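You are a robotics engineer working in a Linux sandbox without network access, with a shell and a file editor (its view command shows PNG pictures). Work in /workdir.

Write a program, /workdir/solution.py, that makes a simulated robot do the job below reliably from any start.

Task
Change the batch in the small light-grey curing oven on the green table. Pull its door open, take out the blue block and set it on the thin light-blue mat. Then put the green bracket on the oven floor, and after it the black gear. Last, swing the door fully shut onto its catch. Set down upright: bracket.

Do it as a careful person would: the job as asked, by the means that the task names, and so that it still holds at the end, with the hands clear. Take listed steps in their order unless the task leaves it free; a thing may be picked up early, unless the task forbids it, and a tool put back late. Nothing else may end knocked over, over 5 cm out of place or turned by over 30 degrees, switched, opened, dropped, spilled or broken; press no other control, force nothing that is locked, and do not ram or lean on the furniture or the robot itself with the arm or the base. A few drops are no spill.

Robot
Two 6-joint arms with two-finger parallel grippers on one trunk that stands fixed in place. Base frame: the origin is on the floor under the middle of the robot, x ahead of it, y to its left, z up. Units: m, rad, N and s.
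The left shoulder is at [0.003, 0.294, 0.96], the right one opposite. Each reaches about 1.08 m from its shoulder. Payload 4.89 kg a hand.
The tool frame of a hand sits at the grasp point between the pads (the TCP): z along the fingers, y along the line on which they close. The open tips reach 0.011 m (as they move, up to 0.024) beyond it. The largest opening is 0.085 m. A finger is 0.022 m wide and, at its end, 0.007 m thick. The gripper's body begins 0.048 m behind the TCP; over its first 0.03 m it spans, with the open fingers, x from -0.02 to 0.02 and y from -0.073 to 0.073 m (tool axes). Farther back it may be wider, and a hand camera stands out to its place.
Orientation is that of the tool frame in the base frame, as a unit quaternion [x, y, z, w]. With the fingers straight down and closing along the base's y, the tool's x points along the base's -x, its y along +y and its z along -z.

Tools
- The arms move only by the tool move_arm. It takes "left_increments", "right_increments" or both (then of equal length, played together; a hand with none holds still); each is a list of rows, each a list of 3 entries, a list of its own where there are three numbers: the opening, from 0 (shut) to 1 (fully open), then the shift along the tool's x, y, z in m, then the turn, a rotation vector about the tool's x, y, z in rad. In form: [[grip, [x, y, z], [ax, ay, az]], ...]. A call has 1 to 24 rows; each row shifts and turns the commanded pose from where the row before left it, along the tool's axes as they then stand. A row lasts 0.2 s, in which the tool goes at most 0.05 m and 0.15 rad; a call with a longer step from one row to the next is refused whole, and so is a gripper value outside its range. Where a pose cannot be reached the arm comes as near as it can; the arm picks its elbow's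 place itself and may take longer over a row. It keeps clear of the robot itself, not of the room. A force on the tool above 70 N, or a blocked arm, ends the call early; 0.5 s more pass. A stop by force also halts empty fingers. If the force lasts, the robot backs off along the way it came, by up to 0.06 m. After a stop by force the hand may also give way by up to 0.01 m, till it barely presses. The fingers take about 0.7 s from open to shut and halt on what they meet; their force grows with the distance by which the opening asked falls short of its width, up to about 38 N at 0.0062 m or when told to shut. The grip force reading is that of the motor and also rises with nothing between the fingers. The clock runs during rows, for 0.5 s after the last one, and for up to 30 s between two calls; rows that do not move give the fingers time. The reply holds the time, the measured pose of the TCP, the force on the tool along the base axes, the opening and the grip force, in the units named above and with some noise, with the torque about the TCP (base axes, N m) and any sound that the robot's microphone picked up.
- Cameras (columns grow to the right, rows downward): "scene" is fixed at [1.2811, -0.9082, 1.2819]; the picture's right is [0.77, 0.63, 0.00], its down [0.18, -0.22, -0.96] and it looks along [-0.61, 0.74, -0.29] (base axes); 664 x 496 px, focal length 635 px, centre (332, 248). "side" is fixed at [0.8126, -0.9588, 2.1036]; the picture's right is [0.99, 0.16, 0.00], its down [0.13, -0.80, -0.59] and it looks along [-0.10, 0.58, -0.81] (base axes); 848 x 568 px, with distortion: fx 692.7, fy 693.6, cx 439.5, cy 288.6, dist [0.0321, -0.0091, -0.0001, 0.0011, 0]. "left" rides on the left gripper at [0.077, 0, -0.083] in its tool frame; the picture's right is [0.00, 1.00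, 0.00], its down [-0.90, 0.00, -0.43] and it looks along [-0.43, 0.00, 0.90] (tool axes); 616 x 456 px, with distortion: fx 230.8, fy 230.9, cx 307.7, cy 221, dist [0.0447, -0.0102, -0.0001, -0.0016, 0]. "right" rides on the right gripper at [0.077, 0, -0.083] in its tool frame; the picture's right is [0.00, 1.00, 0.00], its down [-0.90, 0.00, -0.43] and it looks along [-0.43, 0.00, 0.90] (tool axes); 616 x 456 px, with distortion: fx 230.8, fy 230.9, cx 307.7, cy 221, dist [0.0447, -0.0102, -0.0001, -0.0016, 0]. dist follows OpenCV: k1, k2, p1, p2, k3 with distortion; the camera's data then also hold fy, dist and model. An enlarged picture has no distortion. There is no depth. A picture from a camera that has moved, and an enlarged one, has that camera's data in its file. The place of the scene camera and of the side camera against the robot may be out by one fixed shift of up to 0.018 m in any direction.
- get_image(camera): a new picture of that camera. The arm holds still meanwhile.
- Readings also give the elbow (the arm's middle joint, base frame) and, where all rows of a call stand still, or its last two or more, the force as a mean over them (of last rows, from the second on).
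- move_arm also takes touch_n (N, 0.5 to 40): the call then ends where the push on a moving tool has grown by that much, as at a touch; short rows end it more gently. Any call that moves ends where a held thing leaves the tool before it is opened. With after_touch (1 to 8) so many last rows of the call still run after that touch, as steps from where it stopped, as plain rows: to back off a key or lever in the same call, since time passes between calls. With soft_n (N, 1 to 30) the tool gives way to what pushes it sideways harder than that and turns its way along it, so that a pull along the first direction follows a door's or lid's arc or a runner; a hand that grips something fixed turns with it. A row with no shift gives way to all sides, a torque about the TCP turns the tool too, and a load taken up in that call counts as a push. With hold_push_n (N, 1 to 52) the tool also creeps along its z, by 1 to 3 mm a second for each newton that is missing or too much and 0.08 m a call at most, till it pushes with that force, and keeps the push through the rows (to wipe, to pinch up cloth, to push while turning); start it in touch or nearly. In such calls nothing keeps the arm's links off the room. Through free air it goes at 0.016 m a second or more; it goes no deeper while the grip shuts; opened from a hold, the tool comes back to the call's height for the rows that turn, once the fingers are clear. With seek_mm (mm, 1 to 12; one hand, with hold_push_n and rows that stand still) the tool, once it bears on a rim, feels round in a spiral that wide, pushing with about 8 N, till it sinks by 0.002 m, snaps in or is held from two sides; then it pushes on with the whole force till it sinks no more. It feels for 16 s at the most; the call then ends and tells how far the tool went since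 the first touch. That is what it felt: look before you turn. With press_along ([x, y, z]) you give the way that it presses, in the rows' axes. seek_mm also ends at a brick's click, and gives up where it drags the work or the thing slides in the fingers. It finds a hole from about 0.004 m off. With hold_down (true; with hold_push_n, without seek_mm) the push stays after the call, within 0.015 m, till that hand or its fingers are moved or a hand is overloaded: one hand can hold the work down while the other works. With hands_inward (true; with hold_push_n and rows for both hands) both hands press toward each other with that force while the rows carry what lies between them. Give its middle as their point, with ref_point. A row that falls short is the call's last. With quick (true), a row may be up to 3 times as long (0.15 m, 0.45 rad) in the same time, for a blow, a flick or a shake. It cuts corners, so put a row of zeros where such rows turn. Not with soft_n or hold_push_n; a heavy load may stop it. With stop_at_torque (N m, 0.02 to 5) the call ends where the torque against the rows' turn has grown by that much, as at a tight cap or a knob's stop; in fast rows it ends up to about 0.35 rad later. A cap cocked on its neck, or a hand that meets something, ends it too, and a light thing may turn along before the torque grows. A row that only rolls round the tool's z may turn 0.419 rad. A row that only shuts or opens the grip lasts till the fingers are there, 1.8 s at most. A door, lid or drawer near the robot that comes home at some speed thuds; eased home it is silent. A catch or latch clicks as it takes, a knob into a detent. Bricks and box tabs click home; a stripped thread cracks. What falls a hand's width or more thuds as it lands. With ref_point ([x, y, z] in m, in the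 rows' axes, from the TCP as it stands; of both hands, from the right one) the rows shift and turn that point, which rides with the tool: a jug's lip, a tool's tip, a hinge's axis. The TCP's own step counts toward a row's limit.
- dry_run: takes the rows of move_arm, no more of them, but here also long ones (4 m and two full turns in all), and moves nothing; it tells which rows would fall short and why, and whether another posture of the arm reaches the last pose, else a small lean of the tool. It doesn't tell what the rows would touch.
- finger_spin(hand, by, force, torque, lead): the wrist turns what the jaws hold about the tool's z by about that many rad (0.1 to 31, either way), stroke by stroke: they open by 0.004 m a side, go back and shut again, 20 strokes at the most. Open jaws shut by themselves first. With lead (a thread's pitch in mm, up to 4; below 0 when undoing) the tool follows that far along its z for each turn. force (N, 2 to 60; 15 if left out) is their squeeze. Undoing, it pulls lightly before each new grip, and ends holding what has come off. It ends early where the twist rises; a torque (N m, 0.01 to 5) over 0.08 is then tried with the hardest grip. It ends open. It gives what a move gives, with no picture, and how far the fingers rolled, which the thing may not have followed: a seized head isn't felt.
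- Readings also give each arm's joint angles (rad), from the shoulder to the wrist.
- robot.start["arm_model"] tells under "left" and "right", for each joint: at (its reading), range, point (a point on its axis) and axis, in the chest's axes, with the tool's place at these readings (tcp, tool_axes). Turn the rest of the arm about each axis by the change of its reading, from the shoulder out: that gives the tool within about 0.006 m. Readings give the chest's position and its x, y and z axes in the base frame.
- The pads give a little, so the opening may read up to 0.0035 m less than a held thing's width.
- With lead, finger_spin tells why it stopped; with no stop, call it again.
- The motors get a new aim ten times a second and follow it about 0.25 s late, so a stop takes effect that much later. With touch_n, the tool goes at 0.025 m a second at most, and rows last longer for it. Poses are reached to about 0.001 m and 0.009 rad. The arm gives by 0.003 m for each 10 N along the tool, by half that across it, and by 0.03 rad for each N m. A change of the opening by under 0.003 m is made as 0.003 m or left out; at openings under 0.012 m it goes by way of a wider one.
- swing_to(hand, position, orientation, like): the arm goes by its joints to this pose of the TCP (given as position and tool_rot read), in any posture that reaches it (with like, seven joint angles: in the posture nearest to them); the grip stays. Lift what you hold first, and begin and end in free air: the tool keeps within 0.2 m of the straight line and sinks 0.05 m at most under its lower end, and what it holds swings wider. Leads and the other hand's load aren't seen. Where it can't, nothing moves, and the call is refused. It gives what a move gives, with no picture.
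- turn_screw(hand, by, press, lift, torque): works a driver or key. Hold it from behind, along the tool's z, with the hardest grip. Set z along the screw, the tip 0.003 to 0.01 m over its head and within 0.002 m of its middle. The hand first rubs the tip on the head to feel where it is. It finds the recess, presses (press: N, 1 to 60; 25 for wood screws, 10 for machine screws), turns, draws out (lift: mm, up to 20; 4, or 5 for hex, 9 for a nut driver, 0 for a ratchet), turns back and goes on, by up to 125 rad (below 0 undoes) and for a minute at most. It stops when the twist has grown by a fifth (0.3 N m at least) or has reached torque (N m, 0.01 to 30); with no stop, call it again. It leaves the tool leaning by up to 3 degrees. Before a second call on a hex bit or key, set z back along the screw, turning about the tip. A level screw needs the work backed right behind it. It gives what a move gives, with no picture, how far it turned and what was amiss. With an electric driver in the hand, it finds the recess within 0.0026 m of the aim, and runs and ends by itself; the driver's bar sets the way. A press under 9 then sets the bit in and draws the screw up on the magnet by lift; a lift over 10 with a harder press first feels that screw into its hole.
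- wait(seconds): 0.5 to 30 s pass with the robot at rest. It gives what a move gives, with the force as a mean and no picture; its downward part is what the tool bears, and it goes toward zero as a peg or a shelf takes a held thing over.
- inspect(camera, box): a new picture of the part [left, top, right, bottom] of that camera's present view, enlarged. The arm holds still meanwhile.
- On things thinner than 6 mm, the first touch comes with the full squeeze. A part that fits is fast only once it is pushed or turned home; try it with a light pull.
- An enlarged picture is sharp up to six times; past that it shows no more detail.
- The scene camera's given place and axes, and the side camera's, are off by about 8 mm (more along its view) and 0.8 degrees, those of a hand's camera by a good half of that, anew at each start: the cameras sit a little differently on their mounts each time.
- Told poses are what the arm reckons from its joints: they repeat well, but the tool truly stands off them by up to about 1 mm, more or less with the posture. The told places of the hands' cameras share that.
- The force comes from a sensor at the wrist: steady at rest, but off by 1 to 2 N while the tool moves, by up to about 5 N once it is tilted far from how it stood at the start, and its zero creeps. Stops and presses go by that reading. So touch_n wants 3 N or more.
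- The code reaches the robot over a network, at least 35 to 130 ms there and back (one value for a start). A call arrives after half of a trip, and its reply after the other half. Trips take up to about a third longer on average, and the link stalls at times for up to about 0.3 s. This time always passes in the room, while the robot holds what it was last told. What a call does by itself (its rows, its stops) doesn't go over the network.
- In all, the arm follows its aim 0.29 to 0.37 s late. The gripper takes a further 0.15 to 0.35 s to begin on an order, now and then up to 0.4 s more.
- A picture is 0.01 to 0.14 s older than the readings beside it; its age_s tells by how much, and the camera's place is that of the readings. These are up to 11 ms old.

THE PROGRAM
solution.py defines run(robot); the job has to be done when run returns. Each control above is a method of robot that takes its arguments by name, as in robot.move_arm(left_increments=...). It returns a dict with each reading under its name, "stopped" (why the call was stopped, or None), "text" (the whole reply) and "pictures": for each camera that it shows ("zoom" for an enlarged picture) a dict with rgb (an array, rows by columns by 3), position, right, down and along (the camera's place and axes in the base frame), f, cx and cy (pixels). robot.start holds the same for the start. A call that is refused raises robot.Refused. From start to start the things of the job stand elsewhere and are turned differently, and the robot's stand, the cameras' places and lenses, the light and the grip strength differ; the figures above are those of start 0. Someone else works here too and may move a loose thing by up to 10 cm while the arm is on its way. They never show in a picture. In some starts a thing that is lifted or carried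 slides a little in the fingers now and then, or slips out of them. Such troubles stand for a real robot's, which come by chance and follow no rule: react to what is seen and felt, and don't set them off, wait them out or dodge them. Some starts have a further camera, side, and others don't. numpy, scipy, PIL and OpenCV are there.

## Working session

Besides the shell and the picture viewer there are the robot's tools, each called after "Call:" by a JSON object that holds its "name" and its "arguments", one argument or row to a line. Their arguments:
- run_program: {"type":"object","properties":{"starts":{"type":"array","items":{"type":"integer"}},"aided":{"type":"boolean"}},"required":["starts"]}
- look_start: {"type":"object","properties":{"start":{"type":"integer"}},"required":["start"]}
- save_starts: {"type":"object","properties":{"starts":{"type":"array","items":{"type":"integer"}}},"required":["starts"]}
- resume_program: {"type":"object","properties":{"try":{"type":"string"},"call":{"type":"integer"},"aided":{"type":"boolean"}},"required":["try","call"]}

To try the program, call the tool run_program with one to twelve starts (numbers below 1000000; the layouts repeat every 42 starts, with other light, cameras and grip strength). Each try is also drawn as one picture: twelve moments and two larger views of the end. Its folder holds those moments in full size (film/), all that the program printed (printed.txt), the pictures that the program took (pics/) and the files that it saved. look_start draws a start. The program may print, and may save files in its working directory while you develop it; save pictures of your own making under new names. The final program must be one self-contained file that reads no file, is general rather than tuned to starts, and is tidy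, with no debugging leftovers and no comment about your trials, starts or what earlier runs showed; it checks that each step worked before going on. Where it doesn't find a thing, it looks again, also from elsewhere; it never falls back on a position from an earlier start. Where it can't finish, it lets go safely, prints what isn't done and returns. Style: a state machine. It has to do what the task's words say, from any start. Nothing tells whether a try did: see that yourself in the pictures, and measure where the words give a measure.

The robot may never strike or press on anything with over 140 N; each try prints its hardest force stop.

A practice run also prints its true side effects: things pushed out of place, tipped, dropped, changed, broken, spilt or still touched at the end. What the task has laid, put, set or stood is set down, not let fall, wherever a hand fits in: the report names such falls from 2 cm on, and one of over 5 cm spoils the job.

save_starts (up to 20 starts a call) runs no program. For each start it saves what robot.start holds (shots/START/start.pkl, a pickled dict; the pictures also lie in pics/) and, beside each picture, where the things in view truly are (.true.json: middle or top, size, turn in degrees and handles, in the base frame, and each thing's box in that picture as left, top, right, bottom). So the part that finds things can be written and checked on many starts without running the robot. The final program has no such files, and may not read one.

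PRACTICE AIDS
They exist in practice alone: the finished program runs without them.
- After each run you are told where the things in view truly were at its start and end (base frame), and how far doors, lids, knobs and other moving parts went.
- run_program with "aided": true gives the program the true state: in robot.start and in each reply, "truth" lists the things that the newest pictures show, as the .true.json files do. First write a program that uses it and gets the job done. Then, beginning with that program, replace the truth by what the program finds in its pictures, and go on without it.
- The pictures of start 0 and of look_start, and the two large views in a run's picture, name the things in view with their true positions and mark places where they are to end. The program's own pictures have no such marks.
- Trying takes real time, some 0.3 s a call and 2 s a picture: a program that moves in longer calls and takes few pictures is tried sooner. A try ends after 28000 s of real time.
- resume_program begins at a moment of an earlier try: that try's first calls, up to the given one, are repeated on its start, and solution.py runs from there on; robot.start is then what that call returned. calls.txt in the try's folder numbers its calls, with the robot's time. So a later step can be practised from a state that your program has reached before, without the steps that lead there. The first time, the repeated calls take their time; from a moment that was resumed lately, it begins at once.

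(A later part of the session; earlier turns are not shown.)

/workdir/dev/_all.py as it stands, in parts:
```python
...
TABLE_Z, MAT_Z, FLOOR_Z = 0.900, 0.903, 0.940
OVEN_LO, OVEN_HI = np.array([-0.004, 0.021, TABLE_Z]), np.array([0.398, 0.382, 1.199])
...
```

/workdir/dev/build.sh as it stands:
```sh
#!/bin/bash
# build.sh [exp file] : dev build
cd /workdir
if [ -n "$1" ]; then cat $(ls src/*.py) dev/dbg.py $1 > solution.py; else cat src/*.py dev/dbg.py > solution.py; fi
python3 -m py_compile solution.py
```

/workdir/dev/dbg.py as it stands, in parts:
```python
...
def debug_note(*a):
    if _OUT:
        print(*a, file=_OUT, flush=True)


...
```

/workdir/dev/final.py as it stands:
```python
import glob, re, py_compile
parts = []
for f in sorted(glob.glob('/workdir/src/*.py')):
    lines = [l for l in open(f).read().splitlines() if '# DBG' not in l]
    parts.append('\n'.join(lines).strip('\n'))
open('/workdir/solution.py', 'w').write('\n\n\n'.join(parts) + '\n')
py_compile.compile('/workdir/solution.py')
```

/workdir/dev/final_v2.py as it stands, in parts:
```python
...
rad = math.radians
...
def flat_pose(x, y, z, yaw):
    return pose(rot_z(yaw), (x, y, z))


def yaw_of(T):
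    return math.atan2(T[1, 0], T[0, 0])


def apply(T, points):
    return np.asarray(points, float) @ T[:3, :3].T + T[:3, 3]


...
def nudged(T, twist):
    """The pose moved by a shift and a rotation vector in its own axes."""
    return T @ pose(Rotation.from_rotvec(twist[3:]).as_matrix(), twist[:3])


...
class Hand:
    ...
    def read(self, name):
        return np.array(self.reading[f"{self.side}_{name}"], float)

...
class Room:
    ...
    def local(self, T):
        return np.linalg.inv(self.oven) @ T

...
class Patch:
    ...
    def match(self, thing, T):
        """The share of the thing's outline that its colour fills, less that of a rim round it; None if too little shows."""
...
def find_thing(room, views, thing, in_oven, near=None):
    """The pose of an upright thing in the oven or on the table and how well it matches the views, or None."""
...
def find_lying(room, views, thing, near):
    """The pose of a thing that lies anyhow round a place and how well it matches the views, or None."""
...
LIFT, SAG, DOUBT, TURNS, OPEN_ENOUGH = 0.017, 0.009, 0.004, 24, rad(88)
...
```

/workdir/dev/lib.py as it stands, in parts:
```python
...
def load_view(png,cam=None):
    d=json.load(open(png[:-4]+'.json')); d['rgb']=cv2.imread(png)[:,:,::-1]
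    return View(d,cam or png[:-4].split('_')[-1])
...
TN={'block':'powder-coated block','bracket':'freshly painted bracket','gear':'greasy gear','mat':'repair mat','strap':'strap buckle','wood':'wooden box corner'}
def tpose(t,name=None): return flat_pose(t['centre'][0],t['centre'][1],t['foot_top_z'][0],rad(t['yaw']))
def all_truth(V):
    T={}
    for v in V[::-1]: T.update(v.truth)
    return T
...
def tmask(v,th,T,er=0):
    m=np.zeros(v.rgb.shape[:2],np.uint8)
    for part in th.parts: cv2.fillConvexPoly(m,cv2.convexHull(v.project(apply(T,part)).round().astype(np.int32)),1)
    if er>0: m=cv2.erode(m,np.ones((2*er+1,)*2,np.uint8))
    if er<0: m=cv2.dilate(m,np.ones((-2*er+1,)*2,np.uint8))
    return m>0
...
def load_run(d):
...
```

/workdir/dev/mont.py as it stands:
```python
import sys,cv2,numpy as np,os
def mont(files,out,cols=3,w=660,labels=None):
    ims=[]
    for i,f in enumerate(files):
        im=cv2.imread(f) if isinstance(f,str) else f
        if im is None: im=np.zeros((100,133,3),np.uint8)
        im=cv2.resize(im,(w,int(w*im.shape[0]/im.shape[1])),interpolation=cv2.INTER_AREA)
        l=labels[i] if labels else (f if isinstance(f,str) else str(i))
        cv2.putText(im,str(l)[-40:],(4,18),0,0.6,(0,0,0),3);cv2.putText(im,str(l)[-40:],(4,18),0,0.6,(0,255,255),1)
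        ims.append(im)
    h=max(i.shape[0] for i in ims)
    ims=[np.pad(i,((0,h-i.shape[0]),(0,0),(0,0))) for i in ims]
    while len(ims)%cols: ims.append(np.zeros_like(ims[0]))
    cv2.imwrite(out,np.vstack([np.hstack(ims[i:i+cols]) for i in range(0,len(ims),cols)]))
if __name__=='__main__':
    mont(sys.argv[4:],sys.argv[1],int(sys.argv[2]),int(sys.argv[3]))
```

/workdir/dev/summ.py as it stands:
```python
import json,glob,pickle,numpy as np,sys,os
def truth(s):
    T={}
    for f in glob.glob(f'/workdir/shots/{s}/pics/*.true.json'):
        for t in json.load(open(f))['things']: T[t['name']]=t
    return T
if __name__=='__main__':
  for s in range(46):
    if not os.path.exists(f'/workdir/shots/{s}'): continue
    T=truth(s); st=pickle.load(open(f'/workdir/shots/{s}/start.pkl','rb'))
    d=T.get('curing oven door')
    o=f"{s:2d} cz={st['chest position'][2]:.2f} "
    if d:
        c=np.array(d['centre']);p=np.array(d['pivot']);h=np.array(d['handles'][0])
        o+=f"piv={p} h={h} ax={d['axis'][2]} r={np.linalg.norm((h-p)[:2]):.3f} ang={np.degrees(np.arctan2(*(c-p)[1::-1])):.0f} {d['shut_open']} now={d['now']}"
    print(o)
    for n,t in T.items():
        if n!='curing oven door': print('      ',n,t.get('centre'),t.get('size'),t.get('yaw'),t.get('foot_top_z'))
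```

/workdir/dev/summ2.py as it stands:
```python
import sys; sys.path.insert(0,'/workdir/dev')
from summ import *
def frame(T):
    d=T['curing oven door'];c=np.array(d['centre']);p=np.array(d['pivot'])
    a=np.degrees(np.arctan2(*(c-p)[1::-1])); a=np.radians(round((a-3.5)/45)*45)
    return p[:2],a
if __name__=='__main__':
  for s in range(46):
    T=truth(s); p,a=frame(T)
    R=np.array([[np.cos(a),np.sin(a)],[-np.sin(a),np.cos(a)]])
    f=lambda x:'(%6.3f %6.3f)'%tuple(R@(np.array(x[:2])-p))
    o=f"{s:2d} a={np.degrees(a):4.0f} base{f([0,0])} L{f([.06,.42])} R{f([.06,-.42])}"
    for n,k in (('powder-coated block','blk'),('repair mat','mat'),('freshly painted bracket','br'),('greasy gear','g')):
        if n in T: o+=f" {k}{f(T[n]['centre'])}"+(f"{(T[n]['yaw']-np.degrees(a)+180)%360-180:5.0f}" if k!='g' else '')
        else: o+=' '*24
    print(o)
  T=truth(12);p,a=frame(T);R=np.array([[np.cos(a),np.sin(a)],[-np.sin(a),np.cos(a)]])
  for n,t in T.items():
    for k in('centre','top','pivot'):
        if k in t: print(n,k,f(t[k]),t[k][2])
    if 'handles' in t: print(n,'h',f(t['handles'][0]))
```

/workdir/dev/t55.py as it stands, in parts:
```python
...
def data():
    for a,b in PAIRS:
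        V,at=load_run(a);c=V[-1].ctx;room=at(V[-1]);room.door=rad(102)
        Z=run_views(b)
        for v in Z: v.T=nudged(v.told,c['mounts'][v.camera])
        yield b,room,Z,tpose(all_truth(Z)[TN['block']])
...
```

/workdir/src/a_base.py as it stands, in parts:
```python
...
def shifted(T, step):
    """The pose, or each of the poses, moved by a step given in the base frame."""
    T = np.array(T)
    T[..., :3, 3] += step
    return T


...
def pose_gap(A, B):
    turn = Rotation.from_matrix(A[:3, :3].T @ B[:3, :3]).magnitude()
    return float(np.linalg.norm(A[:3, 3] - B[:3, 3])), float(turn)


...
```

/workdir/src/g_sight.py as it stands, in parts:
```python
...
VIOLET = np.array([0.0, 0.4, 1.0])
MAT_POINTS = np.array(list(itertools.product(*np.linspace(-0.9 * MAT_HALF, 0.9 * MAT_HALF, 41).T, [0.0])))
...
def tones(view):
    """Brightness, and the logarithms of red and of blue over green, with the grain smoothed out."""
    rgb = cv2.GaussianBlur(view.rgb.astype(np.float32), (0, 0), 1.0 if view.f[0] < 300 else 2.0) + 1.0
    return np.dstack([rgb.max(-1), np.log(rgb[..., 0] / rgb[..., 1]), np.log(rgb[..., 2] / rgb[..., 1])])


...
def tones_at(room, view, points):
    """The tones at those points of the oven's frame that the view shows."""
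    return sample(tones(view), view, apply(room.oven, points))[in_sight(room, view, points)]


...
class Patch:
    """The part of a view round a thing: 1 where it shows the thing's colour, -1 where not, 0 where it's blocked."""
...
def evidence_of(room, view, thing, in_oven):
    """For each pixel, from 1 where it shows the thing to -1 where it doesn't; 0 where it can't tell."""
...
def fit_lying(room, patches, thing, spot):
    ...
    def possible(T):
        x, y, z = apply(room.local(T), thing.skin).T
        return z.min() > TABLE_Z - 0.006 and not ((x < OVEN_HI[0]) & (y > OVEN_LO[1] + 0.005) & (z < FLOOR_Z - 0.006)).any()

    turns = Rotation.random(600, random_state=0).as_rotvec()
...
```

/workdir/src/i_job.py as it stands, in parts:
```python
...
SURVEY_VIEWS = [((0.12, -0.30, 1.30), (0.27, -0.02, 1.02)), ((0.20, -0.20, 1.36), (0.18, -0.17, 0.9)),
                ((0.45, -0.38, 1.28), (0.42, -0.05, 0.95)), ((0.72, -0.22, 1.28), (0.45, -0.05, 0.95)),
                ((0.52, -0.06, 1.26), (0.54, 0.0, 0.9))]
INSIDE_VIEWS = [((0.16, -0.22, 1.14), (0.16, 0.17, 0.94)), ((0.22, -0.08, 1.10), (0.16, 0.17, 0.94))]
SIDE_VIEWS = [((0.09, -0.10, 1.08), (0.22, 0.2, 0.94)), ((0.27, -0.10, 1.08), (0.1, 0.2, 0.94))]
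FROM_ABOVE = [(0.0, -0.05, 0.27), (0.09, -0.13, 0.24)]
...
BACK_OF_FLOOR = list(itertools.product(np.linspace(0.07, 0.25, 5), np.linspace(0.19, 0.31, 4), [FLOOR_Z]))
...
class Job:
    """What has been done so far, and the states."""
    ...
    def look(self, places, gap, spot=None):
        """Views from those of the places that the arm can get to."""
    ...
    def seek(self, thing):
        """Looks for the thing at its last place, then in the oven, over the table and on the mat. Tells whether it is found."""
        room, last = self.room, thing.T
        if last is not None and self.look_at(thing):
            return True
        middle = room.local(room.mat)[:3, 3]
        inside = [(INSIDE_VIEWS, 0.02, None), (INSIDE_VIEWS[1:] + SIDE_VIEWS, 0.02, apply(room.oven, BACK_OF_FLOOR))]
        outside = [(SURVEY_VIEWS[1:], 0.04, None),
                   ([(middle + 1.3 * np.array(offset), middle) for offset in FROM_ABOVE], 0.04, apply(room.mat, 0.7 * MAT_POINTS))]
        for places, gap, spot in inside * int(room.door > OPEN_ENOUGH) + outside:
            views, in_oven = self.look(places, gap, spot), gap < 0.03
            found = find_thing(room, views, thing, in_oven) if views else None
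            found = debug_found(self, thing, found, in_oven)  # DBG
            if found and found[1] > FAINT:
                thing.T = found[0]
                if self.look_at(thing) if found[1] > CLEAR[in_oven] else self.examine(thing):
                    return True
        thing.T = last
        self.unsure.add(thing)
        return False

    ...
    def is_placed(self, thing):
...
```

```bash
cd /workdir; python3 - <<'E'
def sub(f,a,b,n=1):
    s=open(f).read(); assert s.count(a)==n,(f,a,s.count(a)); open(f,'w').write(s.replace(a,b))
j='src/i_job.py'
sub(j,'''        inside = [(INSIDE_VIEWS, 0.02, None), (INSIDE_VIEWS[1:] + SIDE_VIEWS, 0.02, apply(room.oven, BACK_OF_FLOOR))]
        outside = [(SURVEY_VIEWS[1:], 0.04, None),
                   ([(middle + 1.3 * np.array(offset), middle) for offset in FROM_ABOVE], 0.04, apply(room.mat, 0.7 * MAT_POINTS))]
        for places, gap, spot in inside * int(room.door > OPEN_ENOUGH) + outside:
            views, in_oven = self.look(places, gap, spot), gap < 0.03
''','''        over_mat = [(middle + 1.3 * np.array(offset), middle) for offset in FROM_ABOVE]
        inside = [(True, INSIDE_VIEWS, None), (True, INSIDE_VIEWS[1:] + SIDE_VIEWS, apply(room.oven, BACK_OF_FLOOR))]
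        outside = [(False, SURVEY_VIEWS[1:], None), (False, over_mat, apply(room.mat, 0.7 * MAT_POINTS))]
        for in_oven, places, spot in inside * int(room.door > OPEN_ENOUGH) + outside:
            views = self.look(places, 0.02 if in_oven else 0.04, spot)
''')
E
cat > dev/t58.py <<'E'
from lib import *
import re,importlib.util
np.set_printoptions(suppress=True)
from t55 import data
sp=importlib.util.spec_from_file_location('old','/workdir/dev/final_v2.py');old=importlib.util.module_from_spec(sp);sp.loader.exec_module(old)
def err(T,Tt,th): 
    return 'd=%.0fmm tilt=%.0f yaw=%.0f'%(1000*np.linalg.norm(apply(T,th.middle)-apply(Tt,th.middle)),np.degrees(np.arccos(np.clip(abs(T[2,2]),0,1))),(np.degrees(yaw_of(T)-yaw_of(Tt))+90)%180-90)
for b,room,Z,T in data():
    Zz=[v for v in Z if v.tag=='zoom']
    f=find_thing(room,Zz[:2],room.block,False,T);g=find_lying(room,Zz[2:],room.block,T)
    print(b,'close',err(f[0],T,room.block),round(f[1],2),'| round',err(g[0],T,room.block),round(g[1],2))
# the failed try, with its plain pictures
V,at=load_run('051_start286');room=at(V[-1]);room.door=rad(102);room.mat_tone=np.array([255.62,0,0]);c=V[-1].ctx
ref=[v for v in V if v.tag=='round'][0]
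B=[(apply(np.linalg.inv(ref.told),m),r) for m,r in ref.in_front];B=[(m[np.linalg.norm(m,axis=1)<0.2],r[np.linalg.norm(m,axis=1)<0.2]) for m,r in B]
fs=sorted(glob.glob('/workdir/runs/049_start286/pics/*_right.png'),key=lambda f:int(re.match(r'\d+',f.split('/')[-1]).group()))
W=[]
for f in fs:
    n=int(re.match(r'\d+',f.split('/')[-1]).group())
    if n<164 or n>700: continue
    v=load_view(f,'right');v.T=nudged(v.told,c['mounts']['right']);v.door=room.door;v.in_front=[(apply(v.told,m),r) for m,r in B];v.n=n
    W.append(v)
Tt=flat_pose(0.485,-0.369,0.903,rad(165))
for v in W: print(v.n,room.local(v.T)[:3,3].round(2),end='; ')
pickle.dump((room.oven,),open('/tmp/x.pkl','wb'))
E
cd dev; timeout 560 python3 t58.py
```

```text
Traceback (most recent call last):
  File "/workdir/dev/t58.py", line 10, in <module>
    f=find_thing(room,Zz[:2],room.block,False,T);g=find_lying(room,Zz[2:],room.block,T)
                                                   ~~~~~~~~~~^^^^^^^^^^^^^^^^^^^^^^^^^^
  File "/workdir/dev/_all.py", line 1255, in find_lying
    T = fit_lying(room, patches, thing, spot)
  File "/workdir/dev/_all.py", line 1240, in fit_lying
    debug_fits(thing, fits, possible)  # DBG
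    ^^^^^^^^^^
NameError: name 'debug_fits' is not defined
```

```bash
cd /workdir/dev; sed -i 's/^from t55 import data/from t55 import data\nimport _all;_all.debug_fits=lambda *a:None/' t58.py; timeout 560 python3 t58.py
```

```text
050_start286 close d=1mm tilt=0 yaw=-0 0.92 | round d=1mm tilt=0 yaw=1 0.96
052_start3 close d=2mm tilt=0 yaw=0 1.0 | round d=1mm tilt=0 yaw=-0 1.0
053_start14 close d=1mm tilt=0 yaw=-0 0.99 | round d=2mm tilt=0 yaw=0 1.0
054_start21 close d=1mm tilt=0 yaw=1 0.99 | round d=1mm tilt=0 yaw=-0 0.99
055_start36 close d=2mm tilt=0 yaw=0 0.99 | round d=1mm tilt=0 yaw=0 1.0
164 [ 0.09 -0.23  1.17]; 167 [ 0.17 -0.31  1.14]; 170 [ 0.09 -0.28  1.15]; 174 [ 0.24 -0.28  1.08]; 177 [ 0.11 -0.39  1.1 ]; 180 [ 0.08 -0.36  1.09]; 184 [ 0.16 -0.22  1.14]; 187 [ 0.22 -0.13  1.1 ]; 190 [ 0.22 -0.13  1.1 ]; 194 [ 0.09 -0.1   1.08]; 198 [ 0.27 -0.1   1.08]; 203 [ 0.2  -0.2   1.36]; 206 [ 0.45 -0.37  1.28]; 209 [ 0.72 -0.22  1.28]; 212 [ 0.52 -0.06  1.26]; 216 [ 0.14 -0.26  1.15]; 219 [ 0.27 -0.19  1.08]; 222 [ 0.22 -0.34  1.06]; 225 [ 0.06 -0.34  1.09]; 230 [ 0.17 -0.38  1.02]; 234 [-0.01 -0.32  1.26]; 237 [ 0.07 -0.38  1.2 ]; 241 [-0.03 -0.43  1.18]; 244 [-0.08 -0.35  1.21]; 247 [ 0.16 -0.22  1.14]; 250 [ 0.22 -0.13  1.1 ]; 253 [ 0.22 -0.13  1.1 ]; 258 [ 0.09 -0.1   1.08]; 262 [ 0.27 -0.1   1.08]; 266 [ 0.2  -0.19  1.36]; 269 [ 0.45 -0.37  1.28]; 272 [ 0.72 -0.22  1.28]; 276 [ 0.52 -0.06  1.26]; 279 [ 0.1  -0.28  1.15]; 282 [ 0.25 -0.28  1.08]; 285 [ 0.18 -0.39  1.06]; 288 [ 0.04 -0.31  1.09]; 293 [ 0.07 -0.31  1.26]; 296 [ 0.2  -0.24  1.19]; 299 [ 0.15 -0.4   1.18]; 302 [-0.01 -0.39  1.21]; 306 [ 0.16 -0.22  1.14]; 309 [ 0.22 -0.13  1.1 ]; 312 [ 0.22 -0.13  1.1 ]; 316 [ 0.09 -0.1   1.08]; 320 [ 0.27 -0.1   1.08]; 324 [ 0.2  -0.19  1.36]; 327 [ 0.45 -0.37  1.28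]; 331 [ 0.72 -0.22  1.28]; 334 [ 0.52 -0.06  1.26]; 337 [ 0.06 -0.27  1.15]; 340 [ 0.19 -0.33  1.08]; 343 [ 0.04 -0.38  1.06]; 346 [ 0.04 -0.3   1.09]; 351 [ 0.2  -0.25  1.01]; 355 [-0.   -0.35  1.26]; 358 [ 0.15 -0.34  1.19]; 361 [ 0.03 -0.4   1.21]; 364 [-0.01 -0.37  1.2 ]; 368 [ 0.16 -0.22  1.14]; 371 [ 0.22 -0.13  1.1 ]; 374 [ 0.22 -0.13  1.1 ]; 378 [ 0.09 -0.1   1.08]; 382 [ 0.27 -0.1   1.08]; 386 [ 0.2  -0.2   1.36]; 389 [ 0.45 -0.38  1.28]; 392 [ 0.72 -0.22  1.28]; 396 [ 0.52 -0.06  1.26]; 399 [ 0.15 -0.27  1.15]; 402 [ 0.28 -0.2   1.08]; 405 [ 0.23 -0.35  1.06]; 408 [ 0.07 -0.35  1.09]; 411 [-0.04 -0.33  1.26]; 415 [ 0.05 -0.39  1.23]; 418 [-0.06 -0.45  1.17]; 421 [-0.05 -0.37  1.2 ]; 424 [ 0.16 -0.22  1.14]; 427 [ 0.22 -0.13  1.1 ]; 430 [ 0.22 -0.13  1.1 ]; 434 [ 0.09 -0.1   1.08]; 438 [ 0.27 -0.1   1.08]; 443 [ 0.2  -0.2   1.36]; 446 [ 0.45 -0.38  1.28]; 449 [ 0.72 -0.22  1.28]; 452 [ 0.52 -0.06  1.26]; 455 [ 0.1  -0.28  1.15]; 458 [ 0.25 -0.28  1.08]; 461 [ 0.18 -0.39  1.06]; 465 [ 0.04 -0.31  1.09]; 468 [ 0.04 -0.33  1.26]; 471 [ 0.18 -0.26  1.19]; 474 [ 0.13 -0.41  1.17]; 477 [-0.04 -0.41  1.2 ]; 480 [ 0.16 -0.22  1.14]; 483 [ 0.22 -0.13  1.1 ]; 486 [ 0.22 -0.13  1.1 ]; 491 [ 0.09 -0.1   1.08]; 495 [ 0.27 -0.1   1.08]; 499 [ 0.2  -0.2   1.36]; 502 [ 0.45 -0.38  1.28]; 505 [ 0.72 -0.22  1.28]; 508 [ 0.52 -0.06  1.26]; 511 [ 0.07 -0.27  1.15]; 514 [ 0.2  -0.33  1.08]; 518 [ 0.05 -0.38  1.06]; 521 [ 0.05 -0.31  1.09]; 525 [ 0.14 -0.2   1.18]; 529 [-0.   -0.35  1.27]; 532 [ 0.15 -0.35  1.2 ]; 535 [ 0.03 -0.41  1.18]; 538 [-0.11 -0.39  1.2 ]; 542 [ 0.16 -0.22  1.14]; 545 [ 0.22 -0.08  1.1 ]; 548 [ 0.22 -0.08  1.1 ]; 552 [ 0.14 -0.1   1.08]; 556 [ 0.27 -0.1   1.08]; 560 [ 0.2  -0.2   1.36]; 563 [ 0.45 -0.38  1.28]; 566 [ 0.72 -0.22  1.28]; 569 [ 0.52 -0.06  1.26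]; 572 [ 0.15 -0.26  1.15]; 576 [ 0.28 -0.19  1.08]; 579 [ 0.23 -0.35  1.06]; 582 [ 0.06 -0.34  1.09]; 585 [-0.04 -0.34  1.27]; 588 [ 0.04 -0.4   1.2 ]; 591 [-0.06 -0.46  1.18]; 594 [-0.05 -0.38  1.21]; 597 [ 0.16 -0.22  1.14]; 600 [ 0.22 -0.13  1.1 ]; 603 [ 0.22 -0.13  1.1 ]; 607 [ 0.14 -0.1   1.08]; 612 [ 0.27 -0.1   1.08]; 616 [ 0.2  -0.2   1.36]; 619 [ 0.45 -0.38  1.28]; 622 [ 0.72 -0.22  1.28]; 625 [ 0.52 -0.06  1.26]; 628 [ 0.09 -0.28  1.14]; 631 [ 0.24 -0.28  1.07]; 635 [ 0.07 -0.38  1.06]; 638 [ 0.03 -0.35  1.09]; 642 [ 0.05 -0.34  1.27]; 645 [ 0.18 -0.27  1.2 ]; 648 [ 0.13 -0.42  1.18]; 651 [-0.04 -0.42  1.21]; 654 [ 0.16 -0.22  1.14]; 657 [ 0.22 -0.13  1.1 ]; 660 [ 0.22 -0.13  1.1 ]; 664 [ 0.14 -0.1   1.08]; 668 [ 0.27 -0.1   1.08]; 672 [ 0.2  -0.2   1.36]; 675 [ 0.45 -0.38  1.28]; 679 [ 0.72 -0.22  1.28]; 682 [ 0.52 -0.06  1.26]; 685 [ 0.06 -0.27  1.15]; 688 [ 0.2  -0.33  1.08]; 691 [ 0.04 -0.38  1.06]; 694 [ 0.05 -0.3   1.09]; 697 [-0.   -0.35  1.27]; 700 [ 0.15 -0.35  1.2 ]; 
```

```bash
cd /workdir/dev; python3 - <<'E'
s=open('t58.py').read()
a=s.index('for b,room,Z,T in data()');b=s.index('# the failed try')
s=s[:a]+s[b:s.index('for v in W: print')]
s+='''
G={v.n:v for v in W}
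def show(tag,f):
    if f is None: return tag+' None'
    P=apply(room.local(f[0]),room.block.skin)
    return tag+' %s at %s zmin %.3f q=%.2f'%(err(f[0],Tt,room.block),P.mean(0).round(2),P[:,2].min(),f[1])
for grp in ([170,174,177,180],[216,219,222,225],[234,237,241,244],[279,282,285,288],[337,340,343,346],[399,402,405,408]):
    vs=[G[n] for n in grp];near=Tt if grp[0]!=234 else room.oven@flat_pose(0,-0.2,1.0,0)
    print(grp,show('old',old.find_lying(room,vs,room.block,near)),'|',show('new',find_lying(room,vs,room.block,near)),flush=True)
for grp in ([164,167],[203,206,209,212],[266,269,272,276],[324,327,331,334]):
    vs=[G[n] for n in grp]
    print(grp,show('old',old.find_thing(room,vs,room.block,False)),'|',show('new',find_thing(room,vs,room.block,False)),flush=True)
'''
open('t59.py','w').write(s)
E
timeout 560 python3 t59.py
```

```text
[170, 174, 177, 180] old d=7mm tilt=0 yaw=5 at [ 0.09 -0.19  0.92] zmin 0.903 q=0.56 | new d=2mm tilt=0 yaw=1 at [ 0.09 -0.19  0.92] zmin 0.903 q=0.51
[216, 219, 222, 225] old d=2mm tilt=0 yaw=2 at [ 0.09 -0.19  0.92] zmin 0.903 q=0.55 | new d=130mm tilt=90 yaw=-42 at [ 0.06 -0.06  0.95] zmin 0.903 q=-0.02
[234, 237, 241, 244] old d=13mm tilt=0 yaw=13 at [ 0.07 -0.19  0.92] zmin 0.903 q=0.48 | new d=20mm tilt=90 yaw=4 at [ 0.07 -0.18  0.93] zmin 0.903 q=0.47
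[279, 282, 285, 288] old d=156mm tilt=65 yaw=-8 at [ 0.04 -0.21  1.06] zmin 1.020 q=0.53 | new d=0mm tilt=0 yaw=-1 at [ 0.09 -0.18  0.92] zmin 0.903 q=0.68
[337, 340, 343, 346] old d=160mm tilt=74 yaw=-18 at [-0.   -0.25  1.03] zmin 0.991 q=0.62 | new d=0mm tilt=0 yaw=-1 at [ 0.09 -0.18  0.92] zmin 0.903 q=0.64
[399, 402, 405, 408] old d=145mm tilt=63 yaw=6 at [ 0.02 -0.24  1.03] zmin 0.996 q=0.60 | new d=113mm tilt=90 yaw=-36 at [ 0.08 -0.08  0.95] zmin 0.903 q=-0.02
[164, 167] old d=174mm tilt=0 yaw=8 at [-0.08 -0.13  0.91] zmin 0.900 q=0.23 | new d=144mm tilt=0 yaw=17 at [ 0.15 -0.06  0.92] zmin 0.903 q=0.00
[203, 206, 209, 212] old d=7mm tilt=0 yaw=3 at [ 0.09 -0.18  0.92] zmin 0.903 q=0.42 | new d=8mm tilt=0 yaw=2 at [ 0.09 -0.18  0.92] zmin 0.903 q=0.29
[266, 269, 272, 276] old d=15mm tilt=0 yaw=-5 at [ 0.1  -0.18  0.92] zmin 0.903 q=0.35 | new d=23mm tilt=0 yaw=-25 at [ 0.11 -0.18  0.92] zmin 0.903 q=0.26
[324, 327, 331, 334] old d=12mm tilt=0 yaw=-7 at [ 0.1  -0.18  0.92] zmin 0.903 q=0.41 | new d=19mm tilt=0 yaw=35 at [ 0.1  -0.18  0.92] zmin 0.903 q=0.30
```

```bash
cd /workdir; python3 - <<'E'
def sub(f,a,b,n=1):
    s=open(f).read(); assert s.count(a)==n,(f,a,s.count(a)); open(f,'w').write(s.replace(a,b))
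sub('src/g_sight.py','''        return z.min() > TABLE_Z - 0.006 and not ((x < OVEN_HI[0]) & (y > OVEN_LO[1] + 0.005) & (z < FLOOR_Z - 0.006)).any()
''','''        in_floor = (x < OVEN_HI[0]) & (y > OVEN_LO[1] + 0.005) & (z < FLOOR_Z - 0.006)
        return TABLE_Z - 0.006 < z.min() < FLOOR_Z + 0.045 and not in_floor.any()
''')
E
cat > dev/exp_seek.py <<'E'


_old_review = Job.review


def _review(self):
    room = self.room
    true = room.block.T
    for step in ((0.1, 0.0, 0), (0.05, 0.085, 0), (0.3, -0.1, 0)):
        room.block.T = shifted(true, room.oven[:3, :3] @ step)
        debug_note("#### displaced", step)
        print(self.seek(room.block), pose_gap(room.block.T, true), self.is_placed(room.block))
    return _old_review(self)


Job.review = _review
E
dev/build.sh dev/exp_seek.py
```

```text
(no output)
```

Call:
{"name": "run_program", "arguments": {
  "starts": [286,3],
  "aided": true
}}

```text
start 286: the program ran to its end; ended at 1102 s after 880 calls; force stops 0; side effects: none; picture: runs/056_start286/film.png
truly, at the start (base frame, m): curing oven door middle [0.679, -0.432, 1.049], turned to 0.0 degrees (shut 0.0, open 105.0); powder-coated block middle [0.836, -0.472, 0.952], turned 116.0 degrees; repair mat middle [0.49, -0.388, 0.901], turned 90.0 degrees; freshly painted bracket middle [0.424, -0.568, 0.93], turned 156.0 degrees; floor of the curing oven top [0.83, -0.44, 0.94], turned -90.0 degrees; greasy gear middle [0.402, -0.845, 0.92], turned 120.0 degrees; curing oven dial middle [0.68, -0.63, 1.03], turned to -0.0 degrees (shut 0.0, open 270.0); strap buckle middle [0.422, -0.373, 0.909], turned 98.0 degrees; wooden box corner middle [0.62, -0.773, 0.935], turned -90.0 degrees; assembly table left top drawer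 middle [0.56, -0.58, 0.786], slid to 0.0 (shut 0.0, open 0.383)
truly, at the end (base frame, m): curing oven door middle [0.679, -0.432, 1.049], turned to 0.0 degrees (shut 0.0, open 105.0); powder-coated block middle [0.513, -0.394, 0.915], turned -180.0 degrees; repair mat middle [0.49, -0.388, 0.901], turned 90.0 degrees; freshly painted bracket middle [0.825, -0.412, 0.97], turned 106.0 degrees; floor of the curing oven top [0.83, -0.44, 0.94], turned -90.0 degrees; greasy gear middle [0.767, -0.465, 0.96], turned 77.0 degrees; curing oven dial middle [0.68, -0.63, 1.03], turned to -0.0 degrees (shut 0.0, open 270.0); strap buckle middle [0.422, -0.373, 0.909], turned 98.0 degrees
truly, parts that move: curing oven door turns from 0 (shut) to 105 (open) degrees: 0 at the start, 0 to 102.3 on the way, 0 at the end; curing oven dial turns from 0 (shut) to 270 (open) degrees: -0 at the start, -0 to -0 on the way, -0 at the end; assembly table left top drawer slides from 0 (shut) to 383 (open) mm: 0 at the start, 0 to 0 on the way, 0 at the end; glue gun switch turns from 0 (shut) to 50 (open) degrees: -0 at the start, -0 to -0 on the way, -0 at the end; glue gun trigger slides from 0 (shut) to 3 (open) mm: -0 at the start, -0 to -0 on the way, -0 at the end; glue stick slides from 0 (shut) to 45 (open) mm: 0 at the start, 0 to 0 on the way, 0 at the end; assembly table left second drawer slides from 0 (shut) to 383 (open) mm: 0 at the start, 0 to 0 on the way, 0 at the end; assembly table left third drawer slides from 0 (shut) to 383 (open) mm: 0 at the start, 0 to 0 on the way, 0 at the end
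False (0.09999999999999999, 0.0) False
True (0.06468972573310652, 2.080021989578445) False
False (0.31622776601683794, 0.0) False
Trouble: the block isn't to be seen
False (0.09999999999999999, 0.0) False
False (0.09861541461658013, 0.0) True
True (0.0014007469279135206, 4.440889918655985e-16) True
Done: the block is on the mat, the bracket and the gear are in the oven, and its door is shut.

start 3: the program ran to its end; ended at 474 s after 302 calls; force stops 0; side effects: none; picture: runs/056_start3/film.png
truly, at the start (base frame, m): curing oven door middle [0.929, 0.318, 1.049], turned to 0.0 degrees (shut 0.0, open 105.0); powder-coated block middle [1.031, 0.293, 0.952], turned 166.0 degrees; repair mat middle [0.743, 0.267, 0.901], turned -171.0 degrees; freshly painted bracket middle [0.713, -0.097, 0.93], turned -172.0 degrees; greasy gear middle [0.664, 0.007, 0.92], turned 35.0 degrees
truly, at the end (base frame, m): curing oven door middle [0.929, 0.318, 1.049], turned to 0.0 degrees (shut 0.0, open 105.0); powder-coated block middle [0.746, 0.29, 0.915], turned -165.0 degrees; repair mat middle [0.743, 0.267, 0.901], turned -171.0 degrees; freshly painted bracket middle [1.033, 0.363, 0.97], turned -45.0 degrees; greasy gear middle [1.015, 0.286, 0.96], turned 35.0 degrees; curing oven dial middle [0.93, 0.12, 1.03], turned to -0.0 degrees (shut 0.0, open 270.0); strap buckle middle [0.739, 0.197, 0.909], turned -163.0 degrees
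truly, parts that move: curing oven door turns from 0 (shut) to 105 (open) degrees: 0 at the start, 0 to 102 on the way, 0 at the end; curing oven dial turns from 0 (shut) to 270 (open) degrees: -0 at the start, -0 to -0 on the way, -0 at the end; glue gun switch turns from 0 (shut) to 50 (open) degrees: -0 at the start, -0 to -0 on the way, -0 at the end; glue gun trigger slides from 0 (shut) to 3 (open) mm: -0 at the start, -0 to -0 on the way, -0 at the end; assembly table left top drawer slides from 0 (shut) to 383 (open) mm: 0 at the start, 0 to 0 on the way, 0 at the end; glue stick slides from 0 (shut) to 45 (open) mm: 0 at the start, 0 to 0 on the way, 0 at the end; assembly table left second drawer slides from 0 (shut) to 383 (open) mm: 0 at the start, 0 to 0 on the way, 0 at the end; assembly table left third drawer slides from 0 (shut) to 383 (open) mm: 0 at the start, 0 to 0 on the way, 0 at the end
True (0.001015534061508763, 0.020000000000000108) True
True (0.00031050050378500954, 0.014601836602551752) True
True (0.0011002298838384255, 0.019999999999999997) True
Done: the block is on the mat, the bracket and the gear are in the oven, and its door is shut.
```

```bash
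cd /workdir; python3 dev/final.py; grep -vE "^  \[|^  fits|^  truth|^dim|still there" runs/056_start286/moves.txt | cut -c1-170 | awk '/set_down block/{p=1} p' | head -120
```

```text
== set_down block [135] cpu=17
set down dz -0.0031
== locate block [138] cpu=17
found block (0.119,-0.113,0.903,125) q=0.19 err [-30.2  31.8   0. ] -35deg h=0.025
VISION FAIL block 147
lying block (0.112,-0.156,0.903,91) tilt 0 z 0.903..0.928 q=0.66 err [ 0. -2.  0.] TRUE tilt 0 z [0.903, 0.928] [163]
== choose block [163] cpu=21
== plan bracket [163] cpu=21
plan bracket 17mm p24 h105 w0.006 z0.957 (0.285,-0.245,0.900,-115) -> (0.132,0.155,0.940,-165)
== approach bracket [163] cpu=21
== grasp bracket [173] cpu=21
== carry bracket [174] cpu=21
== set_down bracket [178] cpu=21
set down dz 0.0013
== locate bracket [181] cpu=21
found bracket (0.131,0.160,0.940,-164) q=0.98 err [1.8 3.7 0. ] -1deg h=0.060
== choose bracket [190] cpu=22
== plan gear [190] cpu=22
plan gear 18mm p45 h105 w0.025 z0.957 (0.563,-0.270,0.900,90) -> (0.182,0.095,0.940,90)
== approach gear [190] cpu=39
== locate gear [201] cpu=40
found gear (0.574,-0.182,0.900,90) q=0.91 err [1.9 1.6 0. ] -0deg h=0.040
== choose gear [208] cpu=40
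== plan gear [208] cpu=40
plan gear 18mm p45 h105 w0.025 z0.957 (0.574,-0.182,0.900,90) -> (0.182,0.095,0.940,45)
== approach gear [208] cpu=57
== grasp gear [218] cpu=57
== carry gear [219] cpu=57
== set_down gear [223] cpu=57
set down dz 0.001
== locate gear [226] cpu=57
found gear (0.184,0.103,0.940,90) q=0.72 err [-5.6  0.9  0. ] 0deg h=0.040
== choose gear [233] cpu=58
== _review gear [233] cpu=58
#### displaced (0.1, 0.0, 0)
found block (0.093,-0.177,0.903,-179) q=0.25 err [-17.9 -20.4   0. ] 89deg h=0.025
VISION FAIL block 241
lying block (0.113,-0.157,0.903,90) tilt 0 z 0.903..0.928 q=0.51 err [-1. -3.  0.] TRUE tilt 0 z [0.903, 0.928] [257]
found block None
found block None
found block (0.143,-0.166,0.903,127) q=0.40 err [27.  20.2  0. ] -37deg h=0.025
VISION FAIL block 287
lying block (0.112,-0.156,0.903,90) tilt 0 z 0.903..0.928 q=0.44 err [ 0. -1.  0.] TRUE tilt 0 z [0.903, 0.928] [303]
found block (0.114,-0.155,0.903,-92) q=0.25 err [ 1.1 -3.9  0. ] 1deg h=0.025
VISION FAIL block 311
#### displaced (0.05, 0.085, 0)
found block None
VISION FAIL block 319
lying block (0.068,-0.172,0.948,-0) tilt 90 z 0.903..0.993 q=0.80 err [-16.  29.  33.] TRUE tilt 0 z [0.903, 0.928] [335]
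#### displaced (0.3, -0.1, 0)
found block (0.394,-0.121,0.900,-84) q=0.00 err [   5.  -285.7    3. ] -6deg h=0.025
VISION FAIL block 341
lying block None TRUE tilt 0 z [0.903, 0.928] [353]
found block None
found block None
found block (0.139,-0.163,0.903,124) q=0.44 err [21.8 19.7  0. ] -34deg h=0.025
VISION FAIL block 383
lying block (0.111,-0.156,0.903,90) tilt 0 z 0.903..0.928 q=0.57 err [ 0. -1.  0.] TRUE tilt 0 z [0.903, 0.928] [399]
found block (0.117,-0.155,0.903,-89) q=0.21 err [ 0.8 -7.   0. ] -2deg h=0.025
VISION FAIL block 407
found bracket (0.128,0.163,0.940,-165) q=0.72 err [-0.4  7.4  0. ] 0deg h=0.060
found gear (0.184,0.102,0.940,90) q=0.72 err [-4.1  0.9  0. ] 0deg h=0.040
found block (0.400,-0.121,0.900,-70) q=0.00 err [ -64.4 -284.6    3. ] -20deg h=0.025
VISION FAIL block 419
lying block None TRUE tilt 0 z [0.903, 0.928] [432]
found block None
found block None
found block (0.142,-0.164,0.903,126) q=0.39 err [24.9 21.   0. ] -36deg h=0.025
VISION FAIL block 462
lying block (0.154,-0.041,0.948,-137) tilt 90 z 0.903..0.993 q=0.00 err [107. -34.  33.] TRUE tilt 0 z [0.903, 0.928] [478]
found block (0.115,-0.156,0.903,89) q=0.27 err [-0.4  4.7  0. ] 1deg h=0.025
VISION FAIL block 486
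== choose gear [486] cpu=82
== locate block [486] cpu=82
found block (0.398,-0.121,0.900,-71) q=0.00 err [ -59.5 -283.4    3. ] -19deg h=0.025
VISION FAIL block 492
lying block None TRUE tilt 0 z [0.903, 0.928] [504]
found block None
found block None
found block (0.141,-0.164,0.903,128) q=0.41 err [25.3 19.4  0. ] -38deg h=0.025
VISION FAIL block 534
lying block (0.112,-0.156,0.903,90) tilt 0 z 0.903..0.928 q=0.59 err [ 0. -2.  0.] TRUE tilt 0 z [0.903, 0.928] [550]
found block (0.116,-0.156,0.903,91) q=0.24 err [0.6 5.4 0. ] -1deg h=0.025
VISION FAIL block 558
TROUBLE the block isn't to be seen
== draw_back block [558] cpu=89
== choose block [558] cpu=89
== locate block [558] cpu=89
found block (0.401,-0.121,0.900,-73) q=0.00 err [ -49.2 -289.2    3. ] -17deg h=0.025
VISION FAIL block 564
lying block (0.163,-0.179,0.912,-67) tilt 17 z 0.898..0.950 q=0.64 err [-22. -49.   9.] TRUE tilt 0 z [0.903, 0.928] [578]
== choose block [578] cpu=91
== plan block [578] cpu=91
plan block 16mm p80u h45 w0.05 z0.960 (0.163,-0.179,0.912,-67) -> (0.110,-0.180,0.903,-135)
== approach block [578] cpu=91
== locate block [583] cpu=91
lying block (0.112,-0.157,0.903,-90) tilt 0 z 0.903..0.928 q=0.75 err [-1. -1.  0.] TRUE tilt 0 z [0.903, 0.928] [600]
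== choose block [600] cpu=93
== _review block [600] cpu=93
#### displaced (0.1, 0.0, 0)
found block (0.093,-0.175,0.903,178) q=0.23 err [-17.1 -19.6   0. ] -89deg h=0.025
VISION FAIL block 608
lying block (0.101,-0.189,0.948,81) tilt 90 z 0.903..0.993 q=0.37 err [-45.  11.  33.] TRUE tilt 0 z [0.903, 0.928] [624]
found block None
found block None
found block (0.094,-0.160,0.903,175) q=0.10 err [-16.   -5.5   0. ] -85deg h=0.025
VISION FAIL block 654
found block (0.114,-0.162,0.903,90) q=0.15 err [6.4 4.1 0. ] 0deg h=0.025
VISION FAIL block 662
#### displaced (0.05, 0.085, 0)
found block None
VISION FAIL block 670
lying block (0.150,-0.200,0.928,56) tilt 90 z 0.903..0.953 q=0.00 err [-51. -50.  13.] TRUE tilt 0 z [0.903, 0.928] [686]
found block None
found block None
found block (0.140,-0.162,0.903,126) q=0.42 err [22.5 19.8  0. ] -37deg h=0.025
VISION FAIL block 716
lying block (0.111,-0.155,0.903,90) tilt 0 z 0.903..0.928 q=0.55 err [ 1. -1.  0.] TRUE tilt 0 z [0.903, 0.928] [732]
found block (0.116,-0.156,0.903,-88) q=0.25 err [ 0.  -5.9  0. ] -2deg h=0.025
VISION FAIL block 740
```

```bash
cd /workdir/dev; cat > t60.py <<'E'
from lib import *
np.set_printoptions(suppress=True)
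d=sys.argv[1];ns=[int(a) for a in sys.argv[2:]]
V,at=load_run(d);ims=[]
for v in V:
    if v.tag=='dim' or not any(a<=v.ctx['n']<=b for a,b in zip(ns[::2],ns[1::2])): continue
    room=at(v);room.mat=v.ctx['mat'];T=tpose(all_truth([w for w in V if w.ctx['n']>150])[TN['block']])
    e=evidence_of(room,v,room.block,False)
    mat=tones_at(room, v, apply(room.local(room.mat), MAT_POINTS));u=np.median(mat[:,0]);m2=mat[(mat[:,0]>.6*u)&(mat[:,0]<250)]
    m=tmask(v,room.block,T,2);t=tones(v)
    print(v.ctx['n'],v.tag,round(v.f[0]),'usual',round(u),len(mat),len(m2),np.percentile(m2@VIOLET,[10,30,50,90]).round(3) if len(m2) else '','block',np.percentile(t[m]@VIOLET,[10,50,90]).round(3) if m.any() else '',Patch(v,e,T[:3,3]).match(room.block,T))
    ims.append(np.vstack([cv2.resize(v.rgb[:,:,::-1],(260,192)),cv2.resize(np.dstack([(e*127+128).astype(np.uint8)]*3),(260,192))]))
while len(ims)%6: ims.append(ims[0]*0)
cv2.imwrite('m1.png',np.vstack([np.hstack(ims[i:i+6]) for i in range(0,len(ims),6)]))
E
python3 t60.py 056_start286 139 163 288 311
```

```text
143 close 732 usual 255 698 164 [0.019 0.028 0.031 0.07 ] block [-0.05   0.016  0.238] 0.3170503999059045
147 close 762 usual 256 817 56 [0.016 0.032 0.072 0.371] block [-0.056 -0.031  0.326] 0.19465901566983007
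151 round 704 usual 255 740 113 [0.026 0.034 0.051 0.32 ] block [-0.055  0.063  0.319] 0.4370843735952815
155 round 653 usual 256 792 76 [0.016 0.031 0.282 0.354] block [-0.06  -0.023  0.341] 0.3385466794995188
159 round 669 usual 256 897 93 [0.021 0.033 0.106 0.35 ] block [-0.053 -0.029  0.35 ] 0.3332619863013699
163 round 638 usual 255 861 89 [0.02  0.051 0.078 0.313] block [0.095 0.244 0.398] 0.8846236791028682
291 round 653 usual 256 672 21 [-0.015  0.029  0.052  0.382] block [-0.041  0.004  0.082] 0.13689266580454462
295 round 763 usual 256 866 55 [0.087 0.242 0.322 0.371] block [-0.06  -0.024  0.346] 0.3185914902536156
299 round 775 usual 256 843 42 [0.309 0.329 0.356 0.38 ] block [-0.053 -0.024  0.371] 0.34725911615551797
303 round 758 usual 255 658 54 [0.052 0.064 0.08  0.388] block [-0.049  0.115  0.392] 0.5337329030275089
307 search 365 usual 255 1505 224 [0.007 0.021 0.028 0.061] block [-0.052 -0.015  0.141] 0.19612047440699126
311 search 384 usual 256 1579 93 [-0.005  0.004  0.023  0.274] block [-0.056 -0.032  0.263] 0.22825527534740092
```

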